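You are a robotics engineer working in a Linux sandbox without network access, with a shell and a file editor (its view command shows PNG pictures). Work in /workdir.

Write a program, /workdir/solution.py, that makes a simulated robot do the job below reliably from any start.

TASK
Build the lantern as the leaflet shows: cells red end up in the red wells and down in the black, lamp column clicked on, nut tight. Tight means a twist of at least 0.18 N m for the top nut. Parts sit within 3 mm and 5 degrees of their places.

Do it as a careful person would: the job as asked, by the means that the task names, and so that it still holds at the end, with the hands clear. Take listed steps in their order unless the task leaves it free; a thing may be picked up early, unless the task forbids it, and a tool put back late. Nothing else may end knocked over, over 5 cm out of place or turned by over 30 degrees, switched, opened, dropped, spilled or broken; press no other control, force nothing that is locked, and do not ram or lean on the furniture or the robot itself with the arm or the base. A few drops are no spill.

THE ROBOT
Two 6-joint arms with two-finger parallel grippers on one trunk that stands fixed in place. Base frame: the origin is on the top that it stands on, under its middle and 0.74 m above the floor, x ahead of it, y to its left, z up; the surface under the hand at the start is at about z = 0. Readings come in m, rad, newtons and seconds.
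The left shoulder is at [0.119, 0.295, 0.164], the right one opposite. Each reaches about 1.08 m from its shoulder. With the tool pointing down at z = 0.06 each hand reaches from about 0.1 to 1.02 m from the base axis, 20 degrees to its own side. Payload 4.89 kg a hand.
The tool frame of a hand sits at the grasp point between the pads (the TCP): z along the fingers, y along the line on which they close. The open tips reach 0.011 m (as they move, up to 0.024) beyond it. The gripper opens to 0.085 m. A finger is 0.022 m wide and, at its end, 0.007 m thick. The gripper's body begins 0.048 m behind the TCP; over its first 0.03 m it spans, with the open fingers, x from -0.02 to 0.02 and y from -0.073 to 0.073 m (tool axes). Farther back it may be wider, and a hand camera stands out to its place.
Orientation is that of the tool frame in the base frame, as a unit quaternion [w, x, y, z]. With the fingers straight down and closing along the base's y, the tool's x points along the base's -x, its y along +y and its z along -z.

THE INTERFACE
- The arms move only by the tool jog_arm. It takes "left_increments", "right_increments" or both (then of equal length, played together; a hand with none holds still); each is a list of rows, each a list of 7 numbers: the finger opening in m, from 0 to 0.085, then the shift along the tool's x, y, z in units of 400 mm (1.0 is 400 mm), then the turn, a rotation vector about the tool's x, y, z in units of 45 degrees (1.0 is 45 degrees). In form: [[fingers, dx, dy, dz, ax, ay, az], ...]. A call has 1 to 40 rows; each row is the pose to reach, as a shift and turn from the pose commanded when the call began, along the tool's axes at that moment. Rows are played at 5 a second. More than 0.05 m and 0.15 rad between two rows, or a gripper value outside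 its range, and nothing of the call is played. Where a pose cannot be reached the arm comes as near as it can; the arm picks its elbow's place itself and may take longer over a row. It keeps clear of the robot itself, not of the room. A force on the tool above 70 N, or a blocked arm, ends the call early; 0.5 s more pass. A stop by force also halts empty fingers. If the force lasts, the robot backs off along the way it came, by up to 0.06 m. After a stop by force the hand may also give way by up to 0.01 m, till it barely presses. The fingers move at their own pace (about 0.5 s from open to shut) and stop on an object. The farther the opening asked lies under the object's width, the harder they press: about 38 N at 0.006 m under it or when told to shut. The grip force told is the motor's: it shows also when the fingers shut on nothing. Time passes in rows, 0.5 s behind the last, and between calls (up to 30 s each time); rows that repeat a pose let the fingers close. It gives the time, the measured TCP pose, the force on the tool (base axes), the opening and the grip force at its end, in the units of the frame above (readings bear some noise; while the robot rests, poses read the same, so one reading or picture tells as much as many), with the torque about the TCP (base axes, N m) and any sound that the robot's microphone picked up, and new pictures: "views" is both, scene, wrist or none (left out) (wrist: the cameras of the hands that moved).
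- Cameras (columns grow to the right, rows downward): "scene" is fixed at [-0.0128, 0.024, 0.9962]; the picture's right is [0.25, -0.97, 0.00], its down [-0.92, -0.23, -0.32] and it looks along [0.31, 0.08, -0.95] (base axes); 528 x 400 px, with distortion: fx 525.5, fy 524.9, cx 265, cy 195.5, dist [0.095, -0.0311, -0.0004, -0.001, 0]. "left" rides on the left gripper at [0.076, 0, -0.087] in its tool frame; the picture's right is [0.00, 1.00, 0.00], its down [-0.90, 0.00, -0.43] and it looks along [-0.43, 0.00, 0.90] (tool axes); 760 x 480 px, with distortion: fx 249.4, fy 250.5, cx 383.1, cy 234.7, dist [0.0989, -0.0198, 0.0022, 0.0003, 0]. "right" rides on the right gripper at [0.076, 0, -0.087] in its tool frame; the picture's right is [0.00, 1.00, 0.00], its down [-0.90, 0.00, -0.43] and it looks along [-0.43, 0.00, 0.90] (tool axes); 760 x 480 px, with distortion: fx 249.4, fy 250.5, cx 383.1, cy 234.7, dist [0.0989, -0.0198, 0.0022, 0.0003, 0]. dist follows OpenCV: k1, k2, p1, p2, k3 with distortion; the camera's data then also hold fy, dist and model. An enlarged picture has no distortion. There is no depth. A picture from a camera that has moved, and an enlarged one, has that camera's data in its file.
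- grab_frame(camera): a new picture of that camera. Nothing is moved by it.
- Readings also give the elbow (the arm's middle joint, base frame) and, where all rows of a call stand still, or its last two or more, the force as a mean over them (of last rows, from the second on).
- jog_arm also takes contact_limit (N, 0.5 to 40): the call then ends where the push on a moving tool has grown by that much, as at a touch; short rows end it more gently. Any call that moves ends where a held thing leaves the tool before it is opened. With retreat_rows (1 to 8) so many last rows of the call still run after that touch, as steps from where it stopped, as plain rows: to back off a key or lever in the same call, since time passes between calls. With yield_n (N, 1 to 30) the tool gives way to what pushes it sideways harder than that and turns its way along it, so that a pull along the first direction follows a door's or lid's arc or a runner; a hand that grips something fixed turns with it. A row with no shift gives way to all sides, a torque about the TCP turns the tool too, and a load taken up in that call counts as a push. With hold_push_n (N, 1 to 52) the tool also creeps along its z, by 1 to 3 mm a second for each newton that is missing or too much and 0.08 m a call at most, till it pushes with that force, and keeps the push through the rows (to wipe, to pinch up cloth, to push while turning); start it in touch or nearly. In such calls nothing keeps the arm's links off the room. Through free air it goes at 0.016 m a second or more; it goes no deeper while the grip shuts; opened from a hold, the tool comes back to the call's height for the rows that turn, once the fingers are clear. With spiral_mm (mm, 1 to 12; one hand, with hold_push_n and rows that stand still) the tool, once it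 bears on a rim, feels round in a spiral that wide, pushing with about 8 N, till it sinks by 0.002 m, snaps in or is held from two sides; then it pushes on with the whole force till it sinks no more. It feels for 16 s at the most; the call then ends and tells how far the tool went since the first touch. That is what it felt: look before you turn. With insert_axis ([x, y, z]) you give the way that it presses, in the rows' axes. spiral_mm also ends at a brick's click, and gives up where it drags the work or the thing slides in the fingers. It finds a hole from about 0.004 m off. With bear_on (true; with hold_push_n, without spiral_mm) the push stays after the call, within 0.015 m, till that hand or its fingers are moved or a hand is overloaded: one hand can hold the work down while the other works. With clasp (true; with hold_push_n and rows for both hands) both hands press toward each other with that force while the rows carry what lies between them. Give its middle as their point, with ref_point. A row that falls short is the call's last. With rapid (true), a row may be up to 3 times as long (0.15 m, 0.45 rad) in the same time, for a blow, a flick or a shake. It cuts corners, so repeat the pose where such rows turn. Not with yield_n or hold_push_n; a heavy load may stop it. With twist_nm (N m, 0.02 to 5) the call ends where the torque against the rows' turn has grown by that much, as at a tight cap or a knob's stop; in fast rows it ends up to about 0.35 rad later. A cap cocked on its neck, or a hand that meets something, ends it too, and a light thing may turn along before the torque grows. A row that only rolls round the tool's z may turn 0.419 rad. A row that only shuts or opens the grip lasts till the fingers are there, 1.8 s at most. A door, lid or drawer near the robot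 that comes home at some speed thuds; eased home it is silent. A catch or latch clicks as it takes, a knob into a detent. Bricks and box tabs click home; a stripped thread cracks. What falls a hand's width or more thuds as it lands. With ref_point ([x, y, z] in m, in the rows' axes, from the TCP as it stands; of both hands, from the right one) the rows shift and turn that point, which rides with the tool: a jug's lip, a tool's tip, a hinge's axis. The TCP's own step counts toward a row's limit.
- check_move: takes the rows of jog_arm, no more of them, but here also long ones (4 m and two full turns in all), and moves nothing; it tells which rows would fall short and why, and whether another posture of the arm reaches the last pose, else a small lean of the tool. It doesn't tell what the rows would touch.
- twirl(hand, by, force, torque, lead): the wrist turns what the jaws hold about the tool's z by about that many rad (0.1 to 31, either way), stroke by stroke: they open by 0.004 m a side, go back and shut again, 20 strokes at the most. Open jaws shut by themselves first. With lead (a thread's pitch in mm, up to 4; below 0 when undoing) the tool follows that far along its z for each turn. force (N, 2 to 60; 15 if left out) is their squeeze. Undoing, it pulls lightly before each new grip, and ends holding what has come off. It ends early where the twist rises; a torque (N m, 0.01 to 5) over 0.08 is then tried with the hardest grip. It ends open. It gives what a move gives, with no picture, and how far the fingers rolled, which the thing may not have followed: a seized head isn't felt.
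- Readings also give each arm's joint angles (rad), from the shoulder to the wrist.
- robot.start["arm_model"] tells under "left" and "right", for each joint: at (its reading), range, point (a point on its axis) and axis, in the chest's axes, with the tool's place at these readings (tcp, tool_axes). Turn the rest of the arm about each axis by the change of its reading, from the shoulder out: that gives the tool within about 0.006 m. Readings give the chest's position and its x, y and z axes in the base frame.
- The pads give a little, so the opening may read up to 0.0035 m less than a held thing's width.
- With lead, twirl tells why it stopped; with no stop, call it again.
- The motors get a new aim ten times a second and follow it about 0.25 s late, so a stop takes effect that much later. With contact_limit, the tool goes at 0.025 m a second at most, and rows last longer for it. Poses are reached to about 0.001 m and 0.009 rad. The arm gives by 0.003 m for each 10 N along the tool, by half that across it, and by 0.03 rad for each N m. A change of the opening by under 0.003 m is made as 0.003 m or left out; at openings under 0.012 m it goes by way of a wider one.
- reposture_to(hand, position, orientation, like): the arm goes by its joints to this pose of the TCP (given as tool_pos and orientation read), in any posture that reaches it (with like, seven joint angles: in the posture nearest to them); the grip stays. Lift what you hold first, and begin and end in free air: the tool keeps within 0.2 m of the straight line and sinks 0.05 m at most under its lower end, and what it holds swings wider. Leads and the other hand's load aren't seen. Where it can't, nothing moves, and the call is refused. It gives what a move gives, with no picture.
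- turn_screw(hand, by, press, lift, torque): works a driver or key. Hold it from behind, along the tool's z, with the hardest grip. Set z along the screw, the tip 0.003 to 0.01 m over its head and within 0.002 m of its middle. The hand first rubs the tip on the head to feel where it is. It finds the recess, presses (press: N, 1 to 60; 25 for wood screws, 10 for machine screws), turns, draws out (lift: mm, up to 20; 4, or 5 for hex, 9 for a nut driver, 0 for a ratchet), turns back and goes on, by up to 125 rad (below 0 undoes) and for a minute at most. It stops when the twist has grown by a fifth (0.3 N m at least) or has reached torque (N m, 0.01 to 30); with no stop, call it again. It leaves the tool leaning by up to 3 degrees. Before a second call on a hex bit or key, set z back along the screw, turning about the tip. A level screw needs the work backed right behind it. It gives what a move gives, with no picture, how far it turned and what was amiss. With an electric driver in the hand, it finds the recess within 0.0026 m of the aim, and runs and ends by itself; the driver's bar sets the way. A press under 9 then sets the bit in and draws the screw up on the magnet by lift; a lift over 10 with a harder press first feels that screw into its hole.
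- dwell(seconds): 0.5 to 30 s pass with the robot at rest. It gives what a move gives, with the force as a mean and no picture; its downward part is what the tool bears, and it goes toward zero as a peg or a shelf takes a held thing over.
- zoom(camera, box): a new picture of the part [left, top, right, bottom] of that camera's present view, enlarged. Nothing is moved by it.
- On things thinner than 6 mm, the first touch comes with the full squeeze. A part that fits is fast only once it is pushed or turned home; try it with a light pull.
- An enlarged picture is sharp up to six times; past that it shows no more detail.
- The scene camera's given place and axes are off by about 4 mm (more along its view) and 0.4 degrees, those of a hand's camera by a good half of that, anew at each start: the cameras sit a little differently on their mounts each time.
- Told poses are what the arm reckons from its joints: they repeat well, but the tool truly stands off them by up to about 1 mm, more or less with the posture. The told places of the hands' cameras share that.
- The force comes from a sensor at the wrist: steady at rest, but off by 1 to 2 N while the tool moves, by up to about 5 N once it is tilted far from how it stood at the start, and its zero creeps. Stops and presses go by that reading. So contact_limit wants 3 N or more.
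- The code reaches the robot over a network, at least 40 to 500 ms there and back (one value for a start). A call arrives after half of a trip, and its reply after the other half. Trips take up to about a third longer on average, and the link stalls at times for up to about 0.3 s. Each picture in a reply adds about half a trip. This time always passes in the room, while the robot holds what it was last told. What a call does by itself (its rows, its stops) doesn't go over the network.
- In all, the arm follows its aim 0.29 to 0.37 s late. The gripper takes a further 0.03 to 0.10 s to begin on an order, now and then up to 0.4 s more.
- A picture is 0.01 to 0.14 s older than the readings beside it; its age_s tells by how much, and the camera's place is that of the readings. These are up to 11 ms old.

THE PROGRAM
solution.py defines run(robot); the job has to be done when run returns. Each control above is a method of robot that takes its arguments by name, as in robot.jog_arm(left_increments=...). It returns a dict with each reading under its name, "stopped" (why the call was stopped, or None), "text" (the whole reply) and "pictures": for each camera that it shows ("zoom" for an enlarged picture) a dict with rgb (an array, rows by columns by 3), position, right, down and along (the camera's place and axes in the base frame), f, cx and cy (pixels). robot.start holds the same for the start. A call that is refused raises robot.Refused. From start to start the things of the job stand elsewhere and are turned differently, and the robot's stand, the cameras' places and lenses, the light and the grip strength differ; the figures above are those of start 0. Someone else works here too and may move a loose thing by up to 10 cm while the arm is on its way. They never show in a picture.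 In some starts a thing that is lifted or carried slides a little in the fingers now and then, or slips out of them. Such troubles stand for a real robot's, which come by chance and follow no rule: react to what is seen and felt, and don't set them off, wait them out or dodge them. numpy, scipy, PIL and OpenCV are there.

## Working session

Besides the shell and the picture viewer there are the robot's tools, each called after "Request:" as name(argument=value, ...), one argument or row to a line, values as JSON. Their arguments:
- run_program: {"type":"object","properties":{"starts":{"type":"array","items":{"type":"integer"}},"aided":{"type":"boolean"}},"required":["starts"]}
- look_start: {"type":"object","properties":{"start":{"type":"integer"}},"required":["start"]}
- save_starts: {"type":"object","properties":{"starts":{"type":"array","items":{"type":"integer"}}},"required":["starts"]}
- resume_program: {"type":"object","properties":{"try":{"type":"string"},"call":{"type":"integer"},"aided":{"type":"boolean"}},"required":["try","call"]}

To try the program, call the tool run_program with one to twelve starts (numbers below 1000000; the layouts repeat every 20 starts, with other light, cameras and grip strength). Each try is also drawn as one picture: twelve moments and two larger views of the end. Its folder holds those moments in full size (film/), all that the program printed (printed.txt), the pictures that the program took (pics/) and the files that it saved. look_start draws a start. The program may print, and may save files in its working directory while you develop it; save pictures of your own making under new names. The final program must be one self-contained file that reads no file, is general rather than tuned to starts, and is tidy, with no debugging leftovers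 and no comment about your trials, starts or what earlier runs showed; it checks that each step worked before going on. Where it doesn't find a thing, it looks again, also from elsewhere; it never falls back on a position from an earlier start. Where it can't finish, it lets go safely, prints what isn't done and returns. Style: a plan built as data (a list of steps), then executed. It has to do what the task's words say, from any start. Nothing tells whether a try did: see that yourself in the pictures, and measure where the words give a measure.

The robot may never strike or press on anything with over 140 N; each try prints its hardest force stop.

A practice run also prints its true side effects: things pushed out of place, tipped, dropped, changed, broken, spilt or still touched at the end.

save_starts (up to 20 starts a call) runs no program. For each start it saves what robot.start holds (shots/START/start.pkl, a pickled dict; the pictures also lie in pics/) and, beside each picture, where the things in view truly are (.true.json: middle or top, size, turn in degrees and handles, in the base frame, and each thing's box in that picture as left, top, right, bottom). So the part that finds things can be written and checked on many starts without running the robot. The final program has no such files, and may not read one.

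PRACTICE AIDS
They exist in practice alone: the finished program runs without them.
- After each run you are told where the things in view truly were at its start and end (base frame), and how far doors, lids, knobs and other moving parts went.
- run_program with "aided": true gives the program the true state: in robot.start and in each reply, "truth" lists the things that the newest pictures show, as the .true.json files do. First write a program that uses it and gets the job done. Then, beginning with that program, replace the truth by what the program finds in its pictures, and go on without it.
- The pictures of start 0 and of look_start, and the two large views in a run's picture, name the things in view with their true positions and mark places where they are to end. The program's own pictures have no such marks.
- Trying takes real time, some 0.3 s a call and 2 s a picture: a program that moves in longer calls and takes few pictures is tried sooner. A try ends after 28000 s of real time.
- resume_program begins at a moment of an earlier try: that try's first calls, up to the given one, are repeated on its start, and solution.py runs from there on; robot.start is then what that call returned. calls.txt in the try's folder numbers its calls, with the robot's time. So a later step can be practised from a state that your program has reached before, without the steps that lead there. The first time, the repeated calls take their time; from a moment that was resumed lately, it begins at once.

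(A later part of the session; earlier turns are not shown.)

```bash
cd /workdir && cat src/60_skills.py
```

```text
# ---------------------------------------------------------------- handling the parts

FINGER_PLAY = 0.005
SQUEEZE = 0.008
HOVER = 0.045
OVER_ROD = ROD_TOP + 0.018
GRIP_PUSH = 20
SEAT_PLAY = 0.0025
THREAD_PITCH = 0.001
TIGHT, TIGHT_ENOUGH = 0.3, 0.24
SPINS = np.arange(-180, 180, 15)


def best(options, merits):
    """The option with the highest merit, and that merit."""
    return options[int(np.argmax(merits))], float(np.max(merits))


def grip_merits(bench, arm, thing, spins):
    """How well the arm can take a standing part with its camera facing each of these bearings."""
    part = thing.part
    grips = [upright(*thing.pose.p) @ part.grasp(spin).inverse() for spin in spins]
    room = bench.room(arm, [thing], other_parked=True)
    return arm.merit([(grip, grip.shifted(HOVER * UP)) for grip in grips], room, part.width + 2 * FINGER_PLAY)


def seat_place(bench, well):
    """Where a part goes: into the well at this bearing from the base's first red one, or (None) onto the rod."""
    return bench.base.pose.p if well is None else bench.base.pose.to_base(WELL_CIRCLE / 1000 * heading(well))


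def seat_facing(bench, arm, part, well, near=None):
    """The bearing that suits the arm best for putting the part in its place, and its merit."""
    x, y, _ = seat_place(bench, well)
    spins = SPINS
    if well is not None:
        spins = np.degrees(np.arctan2(bench.base.pose.p[1] - y, bench.base.pose.p[0] - x)) + np.arange(-40, 41, 8)
    options = [[upright(x, y, z) @ part.grasp(spin).inverse() for z in (part.seat, OVER_ROD)] for spin in spins]
    room = bench.room(arm, other_parked=True)
    if well is None:
        room.posts = room.posts[norm(room.posts[:, :2] - [x, y], axis=1) > 0.01].tolist() + [(x, y, 0.056, 0.03)]
    merits = arm.merit(options, room, part.width + 0.007)
    if near is not None:
        merits *= 1 + 0.1 * np.cos(np.radians(spins - near))
    return best(spins, merits)


def pick(bench, arm, thing, facing):
    """Takes a standing part, the camera facing about this way if there is room for that."""
    part = thing.part
    spin, merit = best(SPINS, grip_merits(bench, arm, thing, SPINS) * (1 + 0.1 * np.cos(np.radians(SPINS - facing))))
    if merit <= 0:
        raise NoWay(f"the {arm.name} hand has no room round the {part.name}")
    thing.pose = upright(*thing.pose.p, np.radians(spin))

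    def grip():
        return upright(*thing.pose.p, np.radians(spin)) @ part.grasp(0).inverse()

    bench.other(arm).park()
    arm.set_fingers(part.width + 2 * FINGER_PLAY)
    arm.travel(grip().shifted(HOVER * UP))
    bench.check_place(arm, thing, 0.015)
    arm.line(grip().shifted((part.height - part.grip + 0.018) * UP))
    if not arm.feel(grip()):
        raise Trouble(f"the fingers met something beside the {part.name}")
    bench.check_place(arm, thing, 0.004)
    arm.settle(grip(), 0.001)
    close_on(arm, thing)
    bench.homes.append(thing.pose.p)
    arm.line(arm.pose.shifted(0.02 * UP), stride=0.007)


def close_on(arm, thing):
    """Shuts the fingers on a thing that stands between them."""
    arm.set_fingers(thing.part.width - SQUEEZE)
    if abs(arm.gap - thing.part.width + 0.001) > 0.003:
        raise Trouble(f"the fingers did not close on the {thing.part.name}")
    arm.load, arm.grasp = thing, arm.pose.inverse() @ thing.pose
    arm.grasp.p[1] = 0


def let_go(arm, play=0.0035):
    thing, arm.load = arm.load, None
    arm.set_fingers(thing.part.width + 2 * play)


def end_for_end(thing):
    """The pose of a thing as seen from its other end."""
    return thing.pose @ Pose(thing.part.height * UP, turn(np.pi * Y))


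def meeting(bench, giver, taker):
    """Poses low over the bench in which the two hands can hold the giver's load by its two ends."""
    thing, part = giver.load, giver.load.part
    other_end = Pose(part.height * UP, turn(np.pi * Y))
    room = replace(bench.room(giver), balls=MAST)

    def hold(arm, grasp, pose):
        """The best grip on a part with this axis, the same grip drawn back, and their merit."""
        grips = [pose @ upright(0, 0, 0, spin) @ grasp.inverse() for spin in np.radians(SPINS[::2])]
        options = [(grip, grip.shifted(HOVER * pose.axis)) for grip in grips]
        return best(options, arm.merit(options, room, part.width + 0.02) * [0.9 + 0.1 * grip.R[2, 0] for grip in grips])

    chance, found = np.random.default_rng(0), []
    for height in np.arange(0.08, 0.4, 0.025):
        for _ in range(40):
            middle = vec(*np.clip(thing.pose.p[:2] + chance.uniform(-0.15, 0.15, 2), [0.2, -0.3], [0.45, 0.3]), height)
            axis = unit(-giver.kinematics.side * Y + chance.uniform(-1, 1, 3) * [1, 0, 0.6])
            pose = Pose(middle - part.height / 2 * axis, turn_between(UP, axis))
            (give, first), (take, second) = hold(giver, giver.grasp, pose), hold(taker, part.grasp(0), pose @ other_end)
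            if first * second > 0:
                bodies = [np.array([arm.body(q) for q in arm.solve(poses)]) for arm, poses in ((giver, give), (taker, take[::-1]))]
                merit = first * second * np.clip(ball_gaps(*bodies).min() / 0.01 - 1, 0, 1)
                if merit > 0:
                    found.append((merit - 2 * height, merit, give[0], take[0]))
        if any(merit > 0.7 for _, merit, *_ in found):
            break
    if not found:
        raise NoWay("the hands find no place to meet")
    return max(found, key=lambda item: item[0])[2:]


def turn_over(bench, giver, taker):
    """Passes a cell end to end from one hand to the other."""
    thing = giver.load
    give, take = meeting(bench, giver, taker)
    giver.travel(give)
    away = -thing.pose.axis
    taker.set_fingers(thing.part.width + 0.02)
    taker.travel(take.shifted(HOVER * away))
    bench.check_load(giver)
    turned = end_for_end(thing)
    facing = turned.R.T @ np.cross(take.R[:, 1], turned.axis)
    turned = turned @ upright(0, 0, 0, np.arctan2(facing[1], facing[0]))
    take = turned @ thing.part.grasp(0).inverse()
    taker.line(take.shifted(0.02 * away))
    if not taker.feel(take):
        raise Trouble("the hands met each other")
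    taker.settle(take, 0.001)
    thing.part, thing.pose = TURNED_CELL if thing.part is CELL else CELL, turned
    giver.load = None
    close_on(taker, thing)
    giver.set_fingers(thing.part.width + 0.02)
    giver.line(giver.pose.shifted(-HOVER * away))
    giver.park()


def set_down(bench, arm):
    """Stands the load on a place from which a part was taken before."""
    thing, part = arm.load, arm.load.part
    others = [other for other in bench.known() if other is not thing]
    homes = [home for home in bench.homes
             if all(norm((home - other.pose.p)[:2]) > part.radius + other.part.radius + 0.004 for other in others)]
    grips = [arm.holding(upright(*home, spin)) for home in homes for spin in np.radians(SPINS)]
    if not grips:
        raise NoWay(f"there is no free place for the {part.name}")
    room = bench.room(arm)
    grip, merit = best(grips, arm.merit([(grip, grip.shifted(HOVER * UP)) for grip in grips], room, part.width + 2 * FINGER_PLAY))
    arm.travel(grip.shifted(HOVER * UP))
    arm.feel(grip.shifted(-0.015 * UP))
    let_go(arm)
    arm.line(arm.pose.shifted(HOVER * UP))


def set_in(bench, arm, well, facing):
    """Lowers the load into a well or over the rod, as far as it goes in the fingers."""
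    thing, part = arm.load, arm.load.part

    def at(height):
        return arm.holding(upright(*seat_place(bench, well)[:2], height, np.radians(facing)))

    arm.travel(at(OVER_ROD))
    bench.check_base(arm, 0.012)
    bench.check_load(arm)
    arm.line(at(OVER_ROD))
    if well is not None:
        arm.line(at(part.seat + part.height + 0.018))
        bench.check_base(arm)
        bench.check_load(arm)
        arm.line(at(thing.pose.p[2]))
    arm.line(at(part.entry + 0.008))
    bench.check_load(arm)
    arm.settle(at(part.entry + 0.003))
    arm.heard.clear()
    arm.sink(thing.pose.p[2] - part.seat + 0.006, min(part.push, GRIP_PUSH))
    if thing.pose.p[2] > part.entry - 0.0015:
        raise Trouble(f"the {part.name} does not go in")
    thing.fitted, thing.well = True, well


def press_home(arm, thing):
    """Presses on the top of a part with the finger tips. Gives the height of its foot."""
    part, R = thing.part, arm.pose.R
    top = thing.pose.p + part.height * UP
    edge = tip_reach(part.spread) * R[:, 2] - FINGER_WIDTH / 2 * np.clip(R[2, 0] / 0.05, -1, 1) * R[:, 0]
    arm.line(Pose(vec(*arm.pose.p[:2], (top - edge)[2] + 0.008), R))
    arm.set_fingers(part.spread)
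    arm.settle(Pose(top - edge + 0.005 * UP, R), 0.001)
    return arm.sink(top[2] - part.height - part.seat + 0.012, part.push) + edge[2] - part.height


def back_off(arm):
    arm.line(arm.pose.shifted(max(0.05, ROD_TOP + 0.05 - arm.pose.p[2]) * UP))


def fetch(bench, part, well):
    """Gets such a part, the right way up, into the hand that is best placed to fit it. Gives that arm and its bearing."""
    options = []
    for arm in bench.arms:
        facing, merit = seat_facing(bench, arm, part, well)
        for thing in bench.loose(part):
            if thing.pose:
                picker = arm if thing.part is part else bench.other(arm)
                mine, others = (grip_merits(bench, hand, thing, SPINS).max() for hand in (picker, bench.other(picker)))
                options.append((merit * mine * (1.2 - 0.2 * others) * (1 if picker is arm else 0.5), arm, picker, thing, facing))
    merit, arm, picker, thing, facing = max(options, key=lambda option: option[0], default=(0,) * 5)
    if merit <= 0:
        raise Trouble(f"no {part.name} is in sight and in reach")
    pick(bench, picker, thing, facing if picker is arm else 90 * picker.kinematics.side)
    if picker is not arm:
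        turn_over(bench, picker, arm)
    return arm, facing


def reach_for(bench, thing):
    """Brings an open hand down round a part that is on the lantern already. Gives that arm."""
    part = thing.part
    options = [(arm, *seat_facing(bench, arm, part, thing.well)) for arm in bench.arms]
    arm, facing, _ = max(options, key=lambda option: option[2] * (1 - option[0].pose.p[2]))

    def at(height):
        return upright(*seat_place(bench, thing.well)[:2], height) @ part.grasp(facing).inverse()

    bench.other(arm).park()
    arm.set_fingers(part.width + 2 * FINGER_PLAY)
    arm.travel(at(OVER_ROD))
    bench.check_base(arm, 0.012)
    arm.settle(at(OVER_ROD), 0.001)
    thing.pose = upright(*seat_place(bench, thing.well)[:2], thing.pose.p[2])
    if not arm.feel(at(thing.pose.p[2])):
        raise Trouble(f"the fingers met something beside the {part.name}")
    return arm


def bring(bench, part, well=None):
    """Gets the part onto the lantern, if it is not there yet, and a hand to it. Gives the part and the arm."""
    thing = bench.fitted(part, well)
    if thing:
        return thing, reach_for(bench, thing)
    arm, facing = fetch(bench, part, well)
    set_in(bench, arm, well, facing)
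    return arm.load, arm


def check_seat(arm, thing):
    """Presses the part home and makes sure that it sits at its height."""
    thing.pose.p[2] = press_home(arm, thing)
    back_off(arm)
    error = thing.pose.p[2] - thing.part.seat
    if abs(error) > SEAT_PLAY:
        thing.fitted = error > 0
        raise Trouble(f"the {thing.part.name} is {1000 * error:.1f} mm off its seat")


def fit_part(bench, part, well=None):
    thing, arm = bring(bench, part, well)
    if arm.load:
        let_go(arm)
    check_seat(arm, thing)
    if part is COLUMN and not any("snap" in sound or "click" in sound for sound in arm.heard):
        raise Trouble("the lamp column did not click")


def run_down_nut(bench):
    nut, arm = bring(bench, NUT)
    arm.load = None
    for _ in range(3):
        if arm.twirl(6 * np.pi, THREAD_PITCH, 0.08):
            break
    nut.pose = upright(*arm.pose.p[:2], NUT.seat + 0.002)
    check_seat(arm, nut)


def tighten_nut(bench):
    """Turns the nut against its seat in small steps, bearing down so that the lantern does not turn along."""
    nut, arm = bring(bench, NUT)
    start, twists = arm.pose.turned(turn(0.3 * UP), arm.pose.p), [0]
    for _ in range(5):
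        arm.line(start)
        zero = arm.torque[2]
        arm.set_fingers(NUT.width - SQUEEZE)
        relief = arm.bear(0.004, 14)
        for _ in range(8):
            arm.jog([arm.pose.turned(turn(-0.08 * UP), arm.pose.p)] * 2)
            twists.append(arm.torque[2] - zero)
            if twists[-1] > TIGHT:
                break
        arm.line(arm.pose.shifted(relief))
        arm.set_fingers(NUT.width + 2 * FINGER_PLAY)
        if twists[-1] > TIGHT:
            break
    back_off(arm)
    if sorted(twists)[-2] < TIGHT_ENOUGH and twists[-1] <= TIGHT:
        raise Trouble("the nut does not get tight")


def raise_hands(bench):
    for arm in bench.arms:
        arm.line(arm.pose.shifted(max(0, 0.38 - arm.pose.p[2]) * UP), stride=0.04)
    bench.park()


def calibrate(bench, index):
    bench.calibrate(bench.arms[index])
    bench.park()


def start_over(bench):
    """Takes the hands out of whatever they were at, puts down what they hold and looks at everything anew."""
    for arm in bench.arms:
        if not arm.load and arm.pose.p[2] < 0.25:
            arm.set_fingers(max(arm.opening, arm.gap + 0.007))
            arm.feel(arm.pose.shifted(-HOVER * arm.pose.axis), 10)
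    for arm in bench.arms:
        if arm.load:
            if norm((arm.load.pose.p - bench.base.pose.p)[:2]) < BASE.radius:
                arm.line(arm.pose.shifted(max(0, OVER_ROD - arm.load.pose.p[2]) * UP))
            bench.other(arm).park()
            set_down(bench, arm)
    bench.survey()
```

```bash
cd /workdir && cat dev/p1.py dev/p3.py dev/tail.py dev/sum.sh dev/lg.sh dev/resume.sh dev/off.py dev/show.py; cat dev/dry.py dev/fake.py dev/drypatch.py
```

```text
# dev: state dumps and truth logs round every step; resumes from an embedded state
def truth(bench):
    cam = min(bench.arms, key=lambda a: a.pose.p[2]).name
    if 'truth' not in bench.robot.start or not bench.base.pose: return
    T = bench.robot.grab_frame(camera=cam).get('truth', [])
    log('   TRUTH', ' | '.join(f"{t['name'][-6:]}{(np.array(t['centre'][:2])*1000).round()}{(np.array(t['foot_top_z'])*1000).round()}t{t['tilt']}y{t['yaw']}" for t in T if 'tilt' in t and 'tray' not in t['name'] and 'leaflet' not in t['name'] and np.hypot(*(np.array(t['centre'][:2]) - bench.base.pose.p[:2])) < 0.06))
_carry_out, _run0, _Bench = carry_out, run, Bench
def carry_out(bench, what, *rest):
    dump_state(bench, what)
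    r = _carry_out(bench, what, *rest)
    truth(bench)
    if what == PLAN[-1][0]: dump_state(bench, 'end')
    return r
def run(robot):
    global PLAN
    if '_STATE' in globals():
        tag, bench = load_state(robot)
        PLAN = PLAN[[s[0][:4] if tag[:4] == "nut " and tag not in [q[0] for q in PLAN] else s[0] for s in PLAN].index(tag[:4] if tag not in [q[0] for q in PLAN] else tag):]
        Bench.__new__ = lambda cls, r: bench
        Bench.__init__ = lambda self, r: None
    _run0(robot)
# dev: an extra survey after some steps
_carry_out2 = carry_out
def carry_out(bench, what, *rest):
    r = _carry_out2(bench, what, *rest)
    if r and what.split()[0] in ('cover', 'reflector', 'globe', 'hood') or 'second' in what:
        try: bench.survey()
        except Trouble: pass
    return r


# ================= dev logging
import builtins, time, pickle, traceback, functools
np.set_printoptions(precision=2, suppress=True, linewidth=220)
_LOG = open('log.txt', 'w')
def log(*a): builtins.print(*a, file=_LOG, flush=True)
def print(*a): builtins.print(*a); log('PRINT', *a)
_S = dict(n=0, depth=0, t=0, views=[])
def _ps(p): return 'None' if p is None else f"{p.p*1000} tilt{np.degrees(np.arctan2(p.axis[:2], abs(p.axis[2])))}{'v' if p.axis[2]<0 else ''}"
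class Spy:
    def __init__(s, r): s.r = r; s.start = r.start; s.Refused = r.Refused
    def __getattr__(s, name):
        def call(**k):
            _S['n'] += 1
            rep = getattr(s.r, name)(**k)
            if name not in ('zoom', 'grab_frame'):
                _S['t'] = rep.get('t', 0)
                for h in ('left', 'right'):
                    if h + '_increments' in k or k.get('hand') == h or name == 'dwell':
                        o = {a: b for a, b in k.items() if 'increments' not in a}
                        extra = {a: b for a, b in rep.items() if not a.startswith(('left', 'right', 'chest')) and a not in ('t', 'text', 'pictures', 'truth') and not a.startswith('stop')}
                        log(f"      #{_S['n']} t{_S['t']:.0f} {name} {h[0]} x{len(k.get(h+'_increments', []))} {o or ''} p{np.array(rep[h+'_tool_pos'])*1000} F{np.array(rep[h+'_contact_force'])} T{np.array(rep[h+'_torque'])*100} gap{rep[h+'_finger_gap']*1000:.1f}/{rep[h+'_grasp_force']} {(rep['stopped'] or '').replace('the force on the tool changed by as much as was asked','touch').split('; the commanded pose')[0]} {extra or ''}")
                if name != 'jog_arm' or 'hold_push_n' in k: log('        TEXT', [l for l in rep.get('text', '').split('\n') if not l.startswith(('left_', 'right_', 'chest', 't:'))])
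            else:
                _S['pic'] = rep['pictures'].get('zoom'); _S['picn'] = _S['n']; _S['truth'] = rep.get('truth')
            return rep
        return call
def _trace(owner, name, show=None):
    f = getattr(owner, name) if isinstance(owner, type) else globals()[name]
    @functools.wraps(f)
    def g(*a, **k):
        d = [getattr(x, 'name', None) or (x.part.name if isinstance(x, Thing) else round(x, 3) if isinstance(x, (int, float)) else '') for x in a]
        t = time.process_time()
        if not show: log('  ' * _S['depth'] + name, *[x for x in d if x != ''])
        _S['depth'] += 1
        try: r = f(*a, **k)
        except Trouble as e: log('  ' * _S['depth'] + '!!', name, e); raise
        finally: _S['depth'] -= 1
        if show: log('  ' * _S['depth'] + name, *[x for x in d if x != ''], show(a, r), f'cpu{time.process_time()-t:.1f}')
        return r
    if isinstance(owner, type): setattr(owner, name, g)
    else: globals()[name] = g
_fit = View.fit
def _fit2(self, edges, pose, slack, expected=None):
    r = _fit(self, edges, pose, slack, expected); _S['fit'] = r
    if _S.get('keep'): _S['views'].append(dict(n=_S['picn'], tag=_S['keep'], edges=repr(edges), start=(pose.p, pose.R), expected=expected and (expected.p, expected.R), pose=(r.pose.p, r.pose.R), share=r.share, slack=slack,
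        camera=(self.camera.p, self.camera.R), f=self.f, centre=self.centre, screens=self.screens, solids=[(s.part.name, s.pose.p, s.pose.R) for s in self.solids], truth=_S.get('truth')))
    _S['share'] = max(_S.get('share', 0), r.share)
    return r
View.fit = _fit2
def _keeping(name):
    f = getattr(Bench, name)
    def g(*a, **k):
        _S['keep'] = name; _S['share'] = 0
        try: return f(*a, **k)
        except Trouble: log(f"   pic#{_S['picn']} share {_S['share']:.2f}"); raise
        finally: _S['keep'] = None
    setattr(Bench, name, g)
for _n in dir(Bench):
    if _n.startswith('check_'): _keeping(_n)
_sh = lambda: f"pic#{_S['picn']} share {_S['share']:.2f}"
_trace(Bench, 'check_place', lambda a, r: f"{_sh()} {_ps(a[2].pose)}")
_trace(Bench, 'check_base', lambda a, r: f"{_sh()} {_ps(a[0].base.pose)} yaw {np.degrees(rotvec_of(a[0].base.pose.R)[2]):.1f}")
def _off(arm):
    d = arm.load.part.grasp(0).inverse() @ arm.grasp
    return f"off{(d.to_base(arm.load.part.grip*UP)-arm.load.part.grip*UP)*1000} rot{np.degrees(rotvec_of(d.R))}"
_trace(Bench, 'check_load', lambda a, r: f"{_sh()} {_off(a[1])}")
_trace(Bench, 'calibrate', lambda a, r: f"{a[1].mount[:3]*1000} level {a[1].level*1000:.2f} {_ps(a[0].base.pose)}")
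_trace(Bench, 'survey', lambda a, r: ' | '.join(f"{t.part.name} {t.pose and (t.pose.p*1000).round()}{'' if not t.pose or t.pose.axis[2]>0.98 else t.pose.axis}" for t in [a[0].base] + a[0].loose()))
_trace(Bench, 'find_leaflet', lambda a, r: _ps(a[0].leaflet))
_trace(None, 'meeting', lambda a, r: f"{r[0].p*1000}{r[0].axis} {r[1].p*1000}{r[1].axis}")
for _n in ('fetch', 'pick', 'turn_over', 'set_in', 'let_go', 'set_down', 'start_over'): _trace(None, _n)
PLAN = [(w, getattr(Bench, f.__name__) if f.__qualname__.startswith('Bench') else f, *r) for w, f, *r in PLAN]
_trace(Arm, 'feel', lambda a, r: f"{r} {a[0].load and _ps(a[0].load.pose)}")
_trace(Arm, 'sink', lambda a, r: f"{r*1000:.1f} {a[0].load and _ps(a[0].load.pose)}")
_trace(None, 'press_home', lambda a, r: f"foot {r*1000:.1f}")
_trace(Arm, 'route', lambda a, r: f"{len(r)} legs")
_jog = Arm.jog
def _jog2(self, poses, **k):
    p0 = self.pose.p; r = _jog(self, poses, **k)
    if norm(poses[-1].p - p0) > 0: log(f"         step{(poses[-1].p-p0)*1000} err{(self.pose.p-poses[-1].p)*1000} aerr{np.degrees(rotvec_of(self.pose.R@poses[-1].R.T))}")
    return r
Arm.jog = _jog2
_PARTS = dict(BASE=BASE, CELL=CELL, TURNED_CELL=TURNED_CELL, COVER=COVER, COLUMN=COLUMN, REFLECTOR=REFLECTOR, GLOBE=GLOBE, HOOD=HOOD, NUT=NUT)
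_STATES = {}
def _enc(v, b):
    if isinstance(v, Pose): return ('Pose', v.p.copy(), v.R.copy())
    if isinstance(v, Part): return ('Part', [k for k, p in _PARTS.items() if p is v][0])
    if isinstance(v, Thing): return ('Thing', ([b.base] + b.parts).index(v))
    return ('raw', v)
def _dec(v, b):
    return Pose(v[1], v[2]) if v[0] == 'Pose' else _PARTS[v[1]] if v[0] == 'Part' else ([b.base] + b.parts)[v[1]] if v[0] == 'Thing' else v[1]
def _owners(b): return [b, *b.arms, b.base, *b.parts]
def dump_state(b, tag):
    skip = ('robot', 'bench', 'arms', 'parts', 'base', 'kinematics', 'reply')
    st = [{k: _enc(v, b) for k, v in vars(o).items() if k not in skip} for o in _owners(b)]
    for d in st:
        if 'lens' in d: d['lens'] = ('raw', dict(d['lens'][1], rgb=np.zeros(d['lens'][1]['rgb'].shape[:2] + (0,))))
    _STATES[_S['n']] = pickle.dumps((tag, st)); log(f"STATE {_S['n']} {tag}")
    pickle.dump(_STATES, open('states.pkl', 'wb'))
def load_state(robot):
    import base64
    tag, st = pickle.loads(base64.b64decode(_STATE)); _S['n'] = _STATE_N
    robot.start['pictures'] = {h: st[1 + i]['lens'][1] for i, h in enumerate(('left', 'right'))}
    b = Bench(robot)
    for o, d in zip(_owners(b), st):
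        for k, v in d.items(): setattr(o, k, _dec(v, b))
    for a in b.arms: a.take_readings(robot.start)
    return tag, b
_run = run
def run(robot):
    try: _run(Spy(robot))
    except Exception: log(traceback.format_exc()); builtins.print('CRASH', traceback.format_exc()[-300:])
    finally: pickle.dump(_S['views'], open('views.pkl', 'wb'))
#!/bin/bash
grep -v -E "^ +(#|step|route|feel|TEXT)" $1/log.txt | cut -c1-${2:-200}
#!/bin/bash
# compact log: lg.sh run [all]
if [ "$2" = all ]; then grep -v "route " $1/log.txt | cut -c1-200; else grep -v -E "route (left|right) [0-9]|^ +step|^ +#[0-9]+ t[0-9]+ jog_arm . x[0-9]+  p.*/[0-9.]+ *$|feel .* True None" $1/log.txt | cut -c1-200; fi
#!/bin/bash
# resume.sh run call extra.py : builds a dev solution that starts from a dumped state
cd /workdir
python3 -c "
import pickle,base64
print('_STATE_N = $2');print('_STATE =',repr(base64.b64encode(pickle.load(open('runs/$1/states.pkl','rb'))[$2])))" > /tmp/state.py
./build.sh dev /tmp/state.py ${@:3}
"""offline helpers: views from a run's pictures, with the calibration of a dumped state"""
import sys,glob,json,pickle,time,numpy as np,cv2
from PIL import Image
for f in sorted(glob.glob('/workdir/src/[1-6]*.py')): exec(open(f).read())
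np.set_printoptions(precision=2,suppress=True,linewidth=200)
def pic(run,n):
    calls=[int(l.split()[0]) for l in open(run+'/calls.txt') if 'zoom' in l]
    files=sorted(glob.glob(run+'/pics/*_zoom.png'),key=lambda f:int(f.split('/')[-1].split('_')[0]))
    calls=calls[len(calls)-len(files):]
    f=files[calls.index(n)]
    d=json.load(open(f.replace('.png','.json')));d['rgb']=np.array(Image.open(f).convert('RGB'));return d
def calib(run):
    S=pickle.load(open(run+'/states.pkl','rb'));tag,st=pickle.loads(S[max(S)])
    return {h:(st[1+i]['mount'][1],st[1+i]['level'][1]) for i,h in enumerate(('left','right'))}
def view(run,n,hand,cal=None):
    d=pic(run,n);m,l=(cal or calib(run))[hand];v=View(d,m,l,np.zeros((0,4)));v.rgb=d['rgb'];return v
def draw(v,E,pose,text='',im=None):
    im=v.rgb.copy() if im is None else im;o,_=v.outline(E,pose,72)
    for u,c in zip(v.project(pose.to_base(o.points)),o.cues): cv2.circle(im,tuple((u*16).astype(int).tolist()),20,[(0,255,255),(0,80,255),(255,255,0)][c],-1,cv2.LINE_AA,4)
    cv2.putText(im,text,(5,25),0,0.8,(255,255,255),2)
    return im
def sheet(ims,cols=3,scale=0.66,out='/workdir/m.png'):
    ims=ims+[0*ims[0]]*(-len(ims)%cols)
    im=np.vstack([np.hstack(ims[i:i+cols]) for i in range(0,len(ims),cols)])
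    Image.fromarray(cv2.resize(im,None,fx=scale,fy=scale,interpolation=cv2.INTER_AREA)).save(out)
"""show.py run_dir pic_numbers... : draws the best fit of those pictures into m.png"""
import sys,glob,pickle,numpy as np,cv2
from PIL import Image
for f in sorted(glob.glob('/workdir/src/[1-5]*.py')): exec(open(f).read())
PARTS={p.name:p for p in(BASE,CELL,COVER,COLUMN,REFLECTOR,GLOBE,HOOD,NUT)}
def picture(run,n):
    calls=[int(l.split()[0]) for l in open(run+'/calls.txt') if 'zoom' in l]
    files=sorted(glob.glob(run+'/pics/*_zoom.png'),key=lambda f:int(f.split('/')[-1].split('_')[0]))
    calls=calls[len(calls)-len(files):]
    return np.array(Image.open(files[calls.index(n)]).convert('RGB'))
def load(run,d):
    rgb=picture(run,d['n'])
    p,R=d['camera']
    v=View(dict(rgb=rgb,position=p,right=R[:,0],down=R[:,1],along=R[:,2],f=d['f'],cx=d['centre'][0],cy=d['centre'][1]),np.zeros(6),0,d['screens'])
    v.solids=[Thing(PARTS[n],Pose(p,R)) for n,p,R in d['solids']];v.rgb=rgb
    return v
def best_of(run):
    B={}
    for d in pickle.load(open(run+'/views.pkl','rb')):
        if d['n'] not in B or d['share']>B[d['n']]['share']: B[d['n']]=d
    return B
def draw(v,E,pose,text=''):
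    im=v.rgb.copy();o,_=v.outline(E,pose,72)
    for u,c in zip(v.project(pose.to_base(o.points)),o.cues): cv2.circle(im,tuple((u*16).astype(int).tolist()),24,[(0,255,255),(0,80,255),(255,255,0)][c],-1,cv2.LINE_AA,4)
    cv2.putText(im,text,(5,25),0,0.8,(255,255,255),2)
    return im
def sheet(ims,cols=3,scale=0.8,out='/workdir/m.png'):
    ims=ims+[0*ims[0]]*(-len(ims)%cols)
    im=np.vstack([np.hstack(ims[i:i+cols]) for i in range(0,len(ims),cols)])
    Image.fromarray(cv2.resize(im,None,fx=scale,fy=scale,interpolation=cv2.INTER_AREA)).save(out)
if __name__=='__main__':
    run=sys.argv[1];B=best_of(run);ims=[]
    for n in map(int,sys.argv[2:]):
        if n in B:
            d=B[n];ims.append(draw(load(run,d),eval(d['edges']),Pose(*d['pose']),f"{n} {d['share']:.2f}"))
        else: ims.append(picture(run,n))
    sheet(ims,min(3,len(ims)) if len(ims)!=4 else 2,0.66 if len(ims)>4 or len(ims)==3 else 1)
import sys,os,pickle,time,numpy as np
sys.path.insert(0,'/workdir/dev')
from fake import Fake
L=pickle.load(open('/workdir/dev/layouts.pkl','rb'))
NAMES={'base':'lantern base','cell':'lantern cell','cover':'cell cover','lamp column':'lamp column','reflector':'reflector cone','globe':'lantern globe','hood':'lantern hood','nut':'top nut'}
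class F2(Fake):
    def jog_arm(s,**k):
        old={h:s.st[h+'_finger_gap'] for h in('left','right')}
        st=super().jog_arm(**k)
        for h in old:
            if h+'_increments' in k:
                g=k[h+'_increments'][-1][0]
                for w in (0.026,0.032,0.021,0.04,0.0575,0.03,0.0295):
                    if abs(g-(w-s.G['SQUEEZE']))<1e-6: st[h+'_finger_gap']=w-0.001
        return st
def go(n):
    d=f'/tmp/fk/{n}';os.makedirs(d,exist_ok=True);os.chdir(d)
    G={'__name__':'sol'};import types;m=types.ModuleType('sol');sys.modules['sol']=m;G=m.__dict__;exec(compile(open('/workdir/solution.py').read(),'solution.py','exec'),G)
    B=G['Bench'];up=G['upright'];T=L[n]
    def leaflet(s):
        t=[t for t in T if 'leaflet' in t['name']][0];p=up(*t['centre'][:2],0,np.radians(t['yaw']+90));s.leaflet=p.shifted(-0.0965*p.R[:,0])
    def survey(s):
        s.park();used=[]
        if s.base.pose: return
        for th in [s.base]+s.parts:
            t=[t for t in T if t['name']==NAMES[th.part.name] and not any(t is u for u in used)][0];used.append(t)
            th.pose=up(*t['centre'][:2],0 if th is s.base else 0.006,np.radians(t['yaw']+45))
    B.find_leaflet=leaflet;B.survey=survey
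    for k in dir(B):
        if k.startswith('check_') or k=='calibrate': setattr(B,k,lambda *a,**k:None)
    def press(arm,f):
        arm.line(arm.pose.shifted(G['UP']*(arm.load.part.seat-arm.load.pose.p[2])))
    G['press']=press
    if os.path.exists('/workdir/dev/drypatch.py'): exec(open('/workdir/dev/drypatch.py').read(),G)
    f=F2(n,G);t=time.time();G['run'](f)
    lines=open('log.txt').read().split('\n')
    return f"{n} calls {f.calls} rows {f.rows} {time.time()-t:.0f}s "+' '.join(l.split()[1][0] for l in lines if l.strip().startswith(('pick ','set_in ')))+' '+' '.join(l.split('[')[1].split()[-1].strip(']') for l in lines if l.strip().startswith('meeting'))+' '+' / '.join([l.strip() for l in lines if '!!' in l][:3])
if __name__=='__main__':
    from multiprocessing import Pool
    with Pool(2) as p:
        for r in p.imap(go,[int(a) for a in sys.argv[1:]] or range(20)): print(r,flush=True)
import pickle,json,numpy as np
from scipy.spatial.transform import Rotation as Ro
def truth_of(s):
    T={}
    for c in ['scene','left','right']:
        for t in json.load(open(f'/workdir/shots/{s}/pics/000_{c}.true.json'))['things']: T[(t['name'],tuple(t['centre']))]=t
    return list(T.values())
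class Fake:
    Refused=type('Refused',(Exception,),{})
    def __init__(s,n,G):
        s.start=pickle.load(open(f'/workdir/shots/{n}/start.pkl','rb'));s.start['truth']=truth_of(n);s.st=dict(s.start);s.G=G;s.rows=0;s.calls=0
        s.K={h:G['Kinematics'](s.start['arm_model'][h],s.start['chest position']) for h in('left','right')}
    def pose(s,h):
        q=s.st[h+'_orientation'];return np.array(s.st[h+'_tool_pos']),Ro.from_quat([*q[1:],q[0]]).as_matrix()
    def jog_arm(s,**k):
        s.calls+=1
        for h in('left','right'):
            rows=k.get(h+'_increments')
            if rows is None: continue
            assert 1<=len(rows)<=40; s.rows+=len(rows)
            p,R=s.pose(h);lp,lR=p,R
            for r in rows:
                np_=p+R@np.array(r[1:4])*0.4;nR=R@Ro.from_rotvec(np.array(r[4:])*np.pi/4).as_matrix()
                assert np.linalg.norm(np_-lp)<0.05 and Ro.from_matrix(lR.T@nR).magnitude()<0.15,(np.linalg.norm(np_-lp),Ro.from_matrix(lR.T@nR).magnitude())
                lp,lR=np_,nR
            q=s.K[h].inverse(lp[None],lR[None])[0];assert not np.isnan(q).any()
            x=Ro.from_matrix(lR).as_quat()
            s.st=dict(s.st,**{h+'_tool_pos':list(lp),h+'_orientation':[x[3],*x[:3]],h+'_joint angles':[q[0],q[1],0,*q[2:]],h+'_finger_gap':rows[-1][0]},stopped=None)
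        return s.st
    def zoom(s,camera,box):
        assert 0<=box[0]<box[2]<=760 and 0<=box[1]<box[3]<=480,box
        p,R=s.pose(camera);A=R@s.G['CAMERA_AXES'];z=760/(box[2]-box[0])
        return dict(pictures=dict(zoom=dict(rgb=np.zeros((480,760,3),np.uint8),position=p+R@s.G['CAMERA_PLACE'],right=A[:,0],down=A[:,1],along=A[:,2],f=249.4*z,cx=(383-box[0])*z,cy=(235-box[1])*z)))
    def grab_frame(s,camera): return dict(truth=s.start['truth'])
if __name__=='__main__':
    import sys,runpy,os
    os.makedirs('/tmp/fk',exist_ok=True);os.chdir('/tmp/fk')
    for n in map(int,sys.argv[1:]):
        G=runpy.run_path('/workdir/solution.py');f=Fake(n,G);G['run'](f);print(n,f.calls,f.rows,[l for l in open('log.txt') if 'arm' in l])
_S['pic']={'rgb':0};_S['picn']=0
```

```bash
cd /workdir && dev/sum.sh runs/021_start1 220 | head -60; echo; dev/sum.sh runs/021_start3 220 | head -40; nproc; free -g
```

```text
STATE 0 raise the hands
route left 1 legs cpu0.0
route right 1 legs cpu0.0
STATE 4 find the leaflet
find_leaflet [ 464. -156.    0.] tilt[0. 0.] cpu2.9
STATE 6 find the parts
survey base [311. -74.   0.] | cover [ 235. -241.    6.] | hood [ 359. -279.    6.] | globe [ 233. -364.    6.] | cell [212. 180.   6.] | cell [268. 120.   6.] | cell [211. 120.   6.] | cell [273. 179.   6.] | nut [331. 
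   TRUTH n base[310. -72.][  0. 181.]t0y55.0
STATE 15 calibrate the left camera
  !! calibrate the left camera's views of the base do not agree
PRINT calibrate the left camera: the left camera's views of the base do not agree
start_over
  survey base [311. -73.  -0.] | cover [ 235. -241.    6.] | hood [ 359. -279.    6.] | globe [ 233. -364.    6.] | cell [212. 180.   6.] | cell [268. 120.   6.] | cell [211. 120.   6.] | cell [272. 179.   6.] | nut [327
  !! calibrate the left camera's views of the base do not agree
PRINT calibrate the left camera: the left camera's views of the base do not agree
start_over
  survey base [311. -73.  -0.] | cover [ 235. -241.    6.] | hood [ 359. -279.    6.] | globe [ 233. -364.    6.] | cell [212. 180.   6.] | cell [268. 120.   6.] | cell [211. 120.   6.] | cell [273. 179.   6.] | nut [327
  !! calibrate the left camera's views of the base do not agree
PRINT calibrate the left camera: the left camera's views of the base do not agree
start_over
  survey base [311. -74.   0.] | cover [ 235. -241.    6.] | hood [ 359. -279.    6.] | globe [ 233. -364.    6.] | cell [212. 180.   6.] | cell [268. 120.   6.] | cell [273. 179.   6.] | cell [211. 120.   6.] | nut [331
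  !! calibrate the left camera's views of the base do not agree
PRINT calibrate the left camera: the left camera's views of the base do not agree
start_over
  survey base [311. -74.  -0.] | cover [ 235. -241.    6.] | hood [ 359. -279.    6.] | globe [ 233. -364.    6.] | cell [212. 180.   6.] | cell [271. 118.   6.] | cell [273. 179.   6.] | cell [211. 120.   6.] | nut [331
  !! calibrate the left camera's views of the base do not agree
PRINT calibrate the left camera: the left camera's views of the base do not agree
   TRUTH n base[310. -72.][  0. 181.]t0y55.0
PRINT Not done: calibrate the left camera; calibrate the right camera; cell into the first red well, red end up; cell into the second red well, red end up; cell into the first black well, red end down; cell into the seco

STATE 0 raise the hands
route left 1 legs cpu0.0
route right 1 legs cpu0.0
STATE 4 find the leaflet
find_leaflet [536. 100.   0.] tilt[0. 0.] cpu3.0
STATE 6 find the parts
survey base [317.  24.  -0.] | cover [ 285. -138.    6.] | hood [ 409. -176.    6.] | globe [ 282. -262.    6.] | cell [320. 219.   6.] | cell [260. 219.   6.] | cell [260. 279.   6.] | cell [320. 279.   6.] | nut [380. 
   TRUTH n base[315.  22.][  0. 181.]t0y73.0
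STATE 15 calibrate the left camera
calibrate left [-0.03 -0.82 -4.97] level 0.44 [314.85  21.35   0.  ] tilt[0. 0.] cpu1.3
route left 1 legs cpu0.0
   TRUTH n base[315.  22.][  0. 181.]t0y73.0
STATE 28 calibrate the right camera
  !! calibrate the right camera's views of the base do not agree
PRINT calibrate the right camera: the right camera's views of the base do not agree
start_over
  survey base [316.  21.  -0.] | cover [ 284. -138.    6.] | hood [ 409. -177.    6.] | globe [ 282. -262.    6.] | cell [258. 217.   6.] | cell [318. 278.   6.] | cell [318. 218.   6.] | cell [258. 278.   6.] | nut [379
  !! calibrate the right camera's views of the base do not agree
PRINT calibrate the right camera: the right camera's views of the base do not agree
start_over
  survey base [316.  21.  -0.] | cover [ 285. -138.    6.] | hood [ 409. -176.    6.] | globe [ 282. -261.    6.] | cell [318. 218.   6.] | cell [258. 218.   6.] | cell [258. 278.   6.] | cell [318. 278.   6.] | nut [379
  !! calibrate the right camera's views of the base do not agree
PRINT calibrate the right camera: the right camera's views of the base do not agree
start_over
  survey base [316.  21.  -0.] | cover [ 285. -138.    6.] | hood [ 409. -177.    6.] | globe [ 282. -262.    6.] | cell [258. 218.   6.] | cell [318. 218.   6.] | cell [318. 278.   6.] | cell [258. 278.   6.] | nut [379
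  !! calibrate the right camera's views of the base do not agree
PRINT calibrate the right camera: the right camera's views of the base do not agree
start_over
  survey base [316.  21.  -0.] | cover [ 285. -138.    6.] | hood [ 409. -176.    6.] | globe [ 282. -262.    6.] | cell [258. 218.   6.] | cell [318. 218.   6.] | cell [258. 278.   6.] | cell [318. 278.   6.] | nut [379
  !! calibrate the right camera's views of the base do not agree
PRINT calibrate the right camera: the right camera's views of the base do not agree
   TRUTH n base[315.  22.][  0. 181.]t0y73.0
PRINT Not done: calibrate the right camera; cell into the first red well, red end up; cell into the second red well, red end up; cell into the first black well, red end down; cell into the second black well, red end down
2
               total        used        free      shared  buff/cache   available
Mem:               3           0           3           0           0           3
Swap:              0           0           0
```

```bash
cd /workdir && dev/sum.sh runs/021_start2 260 | head -150
```

```text
STATE 0 raise the hands
route left 1 legs cpu0.0
route right 1 legs cpu0.0
STATE 4 find the leaflet
find_leaflet [416. -16.   0.] tilt[0. 0.] cpu2.9
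STATE 6 find the parts
survey base [262.  -6.  -0.] | cover [ 189. -192.    6.] | hood [ 313. -229.    6.] | globe [ 187. -314.    6.] | cell [219. 234.   6.] | cell [219. 174.   6.] | cell [158. 234.   6.] | cell [159. 174.   6.] | nut [281. 135.   6.] | reflector [189. 119.   6.] 
   TRUTH n base[263.  -5.][  0. 181.]t0y-160.0
STATE 15 calibrate the left camera
calibrate left [2.45 0.58 1.89] level -0.46 [262.76  -4.32   0.  ] tilt[0. 0.] cpu1.4
route left 1 legs cpu0.0
   TRUTH n base[263.  -5.][  0. 181.]t0y-160.0
STATE 28 calibrate the right camera
calibrate right [-0.87  1.39 -0.92] level -0.29 [263.06  -4.33   0.  ] tilt[0. 0.] cpu1.2
route right 1 legs cpu0.0
   TRUTH n base[263.  -5.][  0. 181.]t0y-160.0
STATE 41 cell into the first red well, red end up
fetch cell 0
  pick right cell -91.18
   pic#44 share 0.10
      !! check_place the cell is not where it was
    !! pick the cell is not where it was
  !! fetch the cell is not where it was
PRINT cell into the first red well, red end up: the cell is not where it was
start_over
  survey base [262.  -7.  -0.] | cover [ 186. -190.    6.] | hood [ 310. -228.    6.] | globe [ 184. -313.    6.] | cell [172. 200.   6.] | cell [219. 173.   6.] | cell [219. 234.   6.] | cell [159. 234.   6.] | nut [281. 138.   6.] | reflector [189. 118.   6.
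fetch cell 0
  pick left cell -115.18
    check_place left cell 0.015 pic#58 share 0.92 [219.27 175.26   6.21] tilt[-0.  0.] cpu0.2
    check_place left cell 0.004 pic#61 share 0.88 [218.82 175.66   6.74] tilt[-0.01  0.  ] cpu0.1
set_in left 0 -115.18
  check_base left 0.012 pic#68 share 0.92 [262.9   -4.04   0.  ] tilt[0. 0.] yaw 64.9 cpu0.3
  check_load left pic#69 share 0.84 off[-0.56  0.81 -0.71] rot[-0.18 -0.67 -0.05] cpu0.4
  check_base left pic#72 share 0.81 [262.86  -5.06   0.  ] tilt[0. 0.] yaw 64.9 cpu0.3
  check_load left pic#73 share 0.77 off[-0.16  0.72 -0.67] rot[-0.25 -0.64 -0.05] cpu0.4
  check_load left pic#76 share 0.76 off[-0.62  1.02 -0.28] rot[-0.39 -0.69 -0.05] cpu0.4
  sink left 0.033 20 72.6 [275.38  21.47  13.15] tilt[-0.39  0.02] cpu0.1
let_go left
  sink left 0.013 45 87.9 None cpu0.0
press_home left cell foot 11.2 cpu0.0
   TRUTH n base[263.  -4.][  0. 181.]t0y-160.0 | n cell[275.  22.][12. 62.]t0y-20.0
STATE 112 cell into the second red well, red end up
fetch cell 180
  pick left cell 64.873
    check_place left cell 0.015 pic#116 share 0.90 [172.09 201.81   6.2 ] tilt[-0. -0.] cpu0.1
    check_place left cell 0.004 pic#119 share 0.83 [171.95 201.77   6.62] tilt[-0. -0.] cpu0.1
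set_in left 180 64.873
  check_base left 0.012 pic#124 share 0.91 [262.7   -4.09   0.  ] tilt[0. 0.] yaw 65.0 cpu0.4
  check_load left pic#125 share 0.80 off[0.51 0.94 0.67] rot[-0.94  0.04 -0.01] cpu0.3
  check_base left pic#128 share 0.85 [262.36  -3.6    0.  ] tilt[0. 0.] yaw 65.0 cpu0.3
  check_load left pic#129 share 0.65 off[0.74 0.82 0.5 ] rot[-0.97  0.01 -0.01] cpu0.4
  check_load left pic#132 share 0.64 off[0.28 0.7  0.73] rot[-1.07  0.05 -0.01] cpu0.4
  sink left 0.033 20 71.2 [249.7  -30.03  12.68] tilt[-0.23 -0.02] cpu0.0
let_go left
  sink left 0.013 45 88.0 None cpu0.0
press_home left cell foot 11.3 cpu0.0
   TRUTH n base[262.  -5.][  0. 181.]t0y-160.0 | n cell[250. -31.][12. 62.]t0y154.0 | n cell[275.  21.][12. 62.]t0y-20.0
survey base [262.  -7.  -0.] | cover [ 186. -190.    6.] | hood [ 310. -228.    6.] | globe [ 184. -313.    6.] | cell [220. 234.   6.] | cell [159. 234.   6.] | nut [281. 138.   6.] | reflector [189. 119.   6.] | lamp column [280. 234.   6.] cpu22.1
STATE 170 cell into the first black well, red end down
fetch cell 90
  pick right cell 90.0
    check_place right cell 0.015 pic#173 share 0.88 [159.92 235.67   6.35] tilt[-0.  0.] cpu0.2
    check_place right cell 0.004 pic#176 share 0.79 [159.86 235.88   6.49] tilt[-0.  0.] cpu0.2
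  turn_over right left
    meeting right left [182.36 170.81 166.43][ 0.39  0.78 -0.49] [223.44 225.41 157.93][-0.7  -0.65 -0.28] cpu0.9
    check_load right pic#182 share 0.66 off[ 0.28 -0.73 -0.14] rot[ 0.83 -0.06 -0.17] cpu0.4
set_in left 90 -24.98
  check_base left 0.012 pic#191 share 0.92 [262.14  -4.34   0.  ] tilt[0. 0.] yaw 65.0 cpu0.3
  check_load left pic#192 share 0.82 off[ 2.01  1.23 -0.78] rot[-0.17  1.67  0.29] cpu0.3
  check_base left pic#195 share 0.91 [262.38  -4.13   0.  ] tilt[0. 0.] yaw 65.0 cpu0.3
  check_load left pic#196 share 0.80 off[ 1.74  1.07 -0.84] rot[-0.36  1.62  0.29] cpu0.3
  check_load left pic#199 share 0.73 off[ 1.82  1.2  -0.65] rot[-0.51  1.59  0.29] cpu0.4
  sink left 0.033 20 72.0 [235.67   8.94  12.93] tilt[ 0.01 -0.07] cpu0.1
let_go left
  sink left 0.013 45 88.1 None cpu0.0
press_home left cell foot 11.4 cpu0.0
   TRUTH n base[261.  -4.][  0. 181.]t0y-160.0 | n cell[235.   8.][12. 62.]t180y-56.0 | n cell[249. -30.][12. 62.]t0y154.0 | n cell[273.  22.][12. 62.]t0y-20.0
STATE 227 cell into the second black well, red end down
fetch cell 270
  pick left cell -90.0
    check_place left cell 0.015 pic#230 share 0.94 [219.07 235.25   6.37] tilt[-0. -0.] cpu0.1
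    check_place left cell 0.004 pic#233 share 0.77 [218.85 235.6    6.53] tilt[-0. -0.] cpu0.1
  turn_over left right
    meeting left right [222.42 158.12 156.31][-0.59 -0.77 -0.24] [178.63 107.6  168.28][ 0.5   0.66 -0.56] cpu0.8
    !! turn_over the cell slipped out of the left hand
  !! fetch the cell slipped out of the left hand
PRINT cell into the second black well, red end down: the cell slipped out of the left hand
start_over
  survey base [259.  -7.  -0.] | cover [ 186. -190.    6.] | hood [ 310. -228.    6.] | globe [ 184. -313.    6.] | cell [208. 215.   6.] | nut [280. 138.   6.] | reflector [188. 117.   6.] | lamp column [279. 233.   6.] cpu21.7
fetch cell 270
  pick left cell -90.0
    check_place left cell 0.015 pic#250 share 0.96 [207.78 216.7    6.22] tilt[-0. -0.] cpu0.1
    check_place left cell 0.004 pic#253 share 0.84 [207.19 217.15   6.68] tilt[-0.01 -0.  ] cpu0.2
  turn_over left right
    meeting left right [223.12 140.18 157.22][-0.6  -0.76 -0.24] [178.63  89.49 168.28][ 0.5   0.66 -0.56] cpu0.8
    check_load left pic#260 share 0.67 off[1.1  0.95 0.64] rot[-0.81 -0.17 -0.05] cpu0.4
set_in right 270 155.031
  check_base right 0.012 pic#268 share 0.91 [261.78  -3.68   0.  ] tilt[0. 0.] yaw 64.8 cpu0.4
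  check_load right pic#269 share 0.83 off[ 1.74 -1.15 -0.72] rot[0.27 1.97 0.14] cpu0.4
  check_base right pic#272 share 0.81 [260.63  -3.19   0.  ] tilt[0. 0.] yaw 64.8 cpu0.3
  check_load right pic#273 share 0.79 off[ 2.39 -0.74 -0.43] rot[0.54 1.88 0.13] cpu0.3
  check_load right pic#276 share 0.77 off[ 1.6  -0.94 -0.61] rot[0.57 1.9  0.13] cpu0.4
  sink right 0.033 20 85.9 [287.56 -15.37  26.63] tilt[ 0.31 -0.34] cpu0.0
let_go right
  sink right 0.027 45 88.9 None cpu0.0
press_home right cell foot 12.3 cpu0.0
   TRUTH n base[261.  -4.][  0. 181.]t0y-160.0 | n cell[235.   8.][12. 62.]t180y-56.0 | n cell[249. -30.][12. 62.]t0y154.0 | n cell[288. -16.][11. 64.]t175y123.0 | n cell[273.  22.][12. 62.]t0y-20.0
survey base [261.  -2.   0.] | cover [ 186. -190.    6.] | hood [ 310. -228.    6.] | globe [ 184. -313.    6.] | nut [280. 138.   6.] | reflector [189. 118.   6.] | lamp column [279. 233.   6.] cpu18.6
STATE 312 cover over the cells
fetch cover
  pick left cover
    check_place left cover 0.015 pic#315 share 0.85 [ 188.07 -190.98    6.55] tilt[ 0. -0.] cpu0.1
    check_place left cover 0.004 pic#318 share 0.59 [ 187.97 -191.01    6.78] tilt[ 0.01 -0.  ] cpu0.2
set_in left
  check_base left 0.012 pic#322 share 0.93 [260.8   -3.63   0.  ] tilt[0. 0.] yaw 64.7 cpu0.3
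  check_load left pic#323 share 0.66 off[1.01 0.98 0.13] rot[-0.19  0.18  0.03] cpu0.5
  check_load left pic#326 share 0.69 off[0.79 0.83 0.23] rot[-0.16  0.18  0.03] cpu0.4
  sink left 0.125 20 96.1 [261.23  -4.    34.87] tilt[-0.1   0.16] cpu0.0
let_go left
  sink left 0.013 25 112.1 None cpu0.0
press_home left cover foot 33.7 cpu0.0
   TRUTH n base[261.  -4.][  0. 181.]t0y-160.0 | n cell[235.   8.][12. 62.]t180y-56.0 | n cell[249. -31.][12. 62.]t0y154.0 | n cell[288. -17.][11. 64.]t175y123.0 | n cell[273.  22.][12. 62.]t0y-20.0 |  cover[261.  -5.][34. 86.]t0y-106.0
survey base [260.  -7.   0.] | hood [ 310. -228.    6.] | globe [ 184. -313.    6.] | nut [280. 138.   6.] | reflector [189. 118.   6.] | lamp column [279. 233.   6.] cpu15.3
STATE 353 lamp column clicked on
fetch lamp column
  pick right lamp column
    check_place right lamp column 0.015 pic#356 share 0.98 [280.75 234.53   6.83] tilt[ 0. -0.] cpu0.1
    check_place right lamp column 0.004 pic#359 share 0.94 [280.29 234.3    7.32] tilt[ 0.01 -0.01] cpu0.2
set_in right
  check_base right 0.012 pic#363 share 0.77 [261.28  -4.91   0.  ] tilt[0. 0.] yaw 64.7 cpu0.1
  check_load right pic#364 share 0.77 off[-0.07 -0.66  0.87] rot[-0.21  0.36 -0.01] cpu0.4
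  check_load right pic#367 share 0.77 off[ 0.38 -0.85  0.97] rot[-0.1   0.45 -0.01] cpu0.3
  sink right 0.104 20 131.7 [260.99  -4.39  87.17] tilt[-0.4  -0.28] cpu0.0
let_go right
  sink right 0.013 50 152.5 None cpu0.0
press_home right lamp column foot 85.8 cpu0.0
   TRUTH n base[261.  -4.][  0. 181.]t0y-160.0 | n cell[235.   8.][12. 62.]t180y-56.0 | n cell[249. -30.][12. 62.]t0y154.0 | n cell[288. -16.][11. 64.]t175y123.0 | n cell[274.  22.][12. 62.]t0y-20.0 |  cover[261.  -4.][34. 86.]t0y-106.0 | column[261.  -4.][ 86
STATE 387 reflector on the column
fetch reflector
  pick right reflector
    check_place right reflector 0.015 pic#390 share 1.00 [190.73 119.98   7.  ] tilt[0. 0.] cpu0.1
    check_place right reflector 0.004 pic#393 share 0.98 [191.07 120.13   7.01] tilt[0. 0.] cpu0.1
set_in right
  check_base right 0.012 pic#397 share 0.67 [261.2   -3.73   0.  ] tilt[0. 0.] yaw 64.7 cpu0.1
  check_load right pic#398 share 0.75 off[ 1.11 -0.54  0.44] rot[ 0.13 -0.2  -0.  ] cpu0.3
  check_load right pic#401 share 0.77 off[ 1.03 -0.7   0.41] rot[ 0.13 -0.23 -0.  ] cpu0.3
  sink right 0.064 8 157.8 [261.48  -2.93 126.81] tilt[ 0.04 -0.21] cpu0.0
let_go right
  sink right 0.013 8 166.0 None cpu0.0
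press_home right reflector foot 126.0 cpu0.0
```

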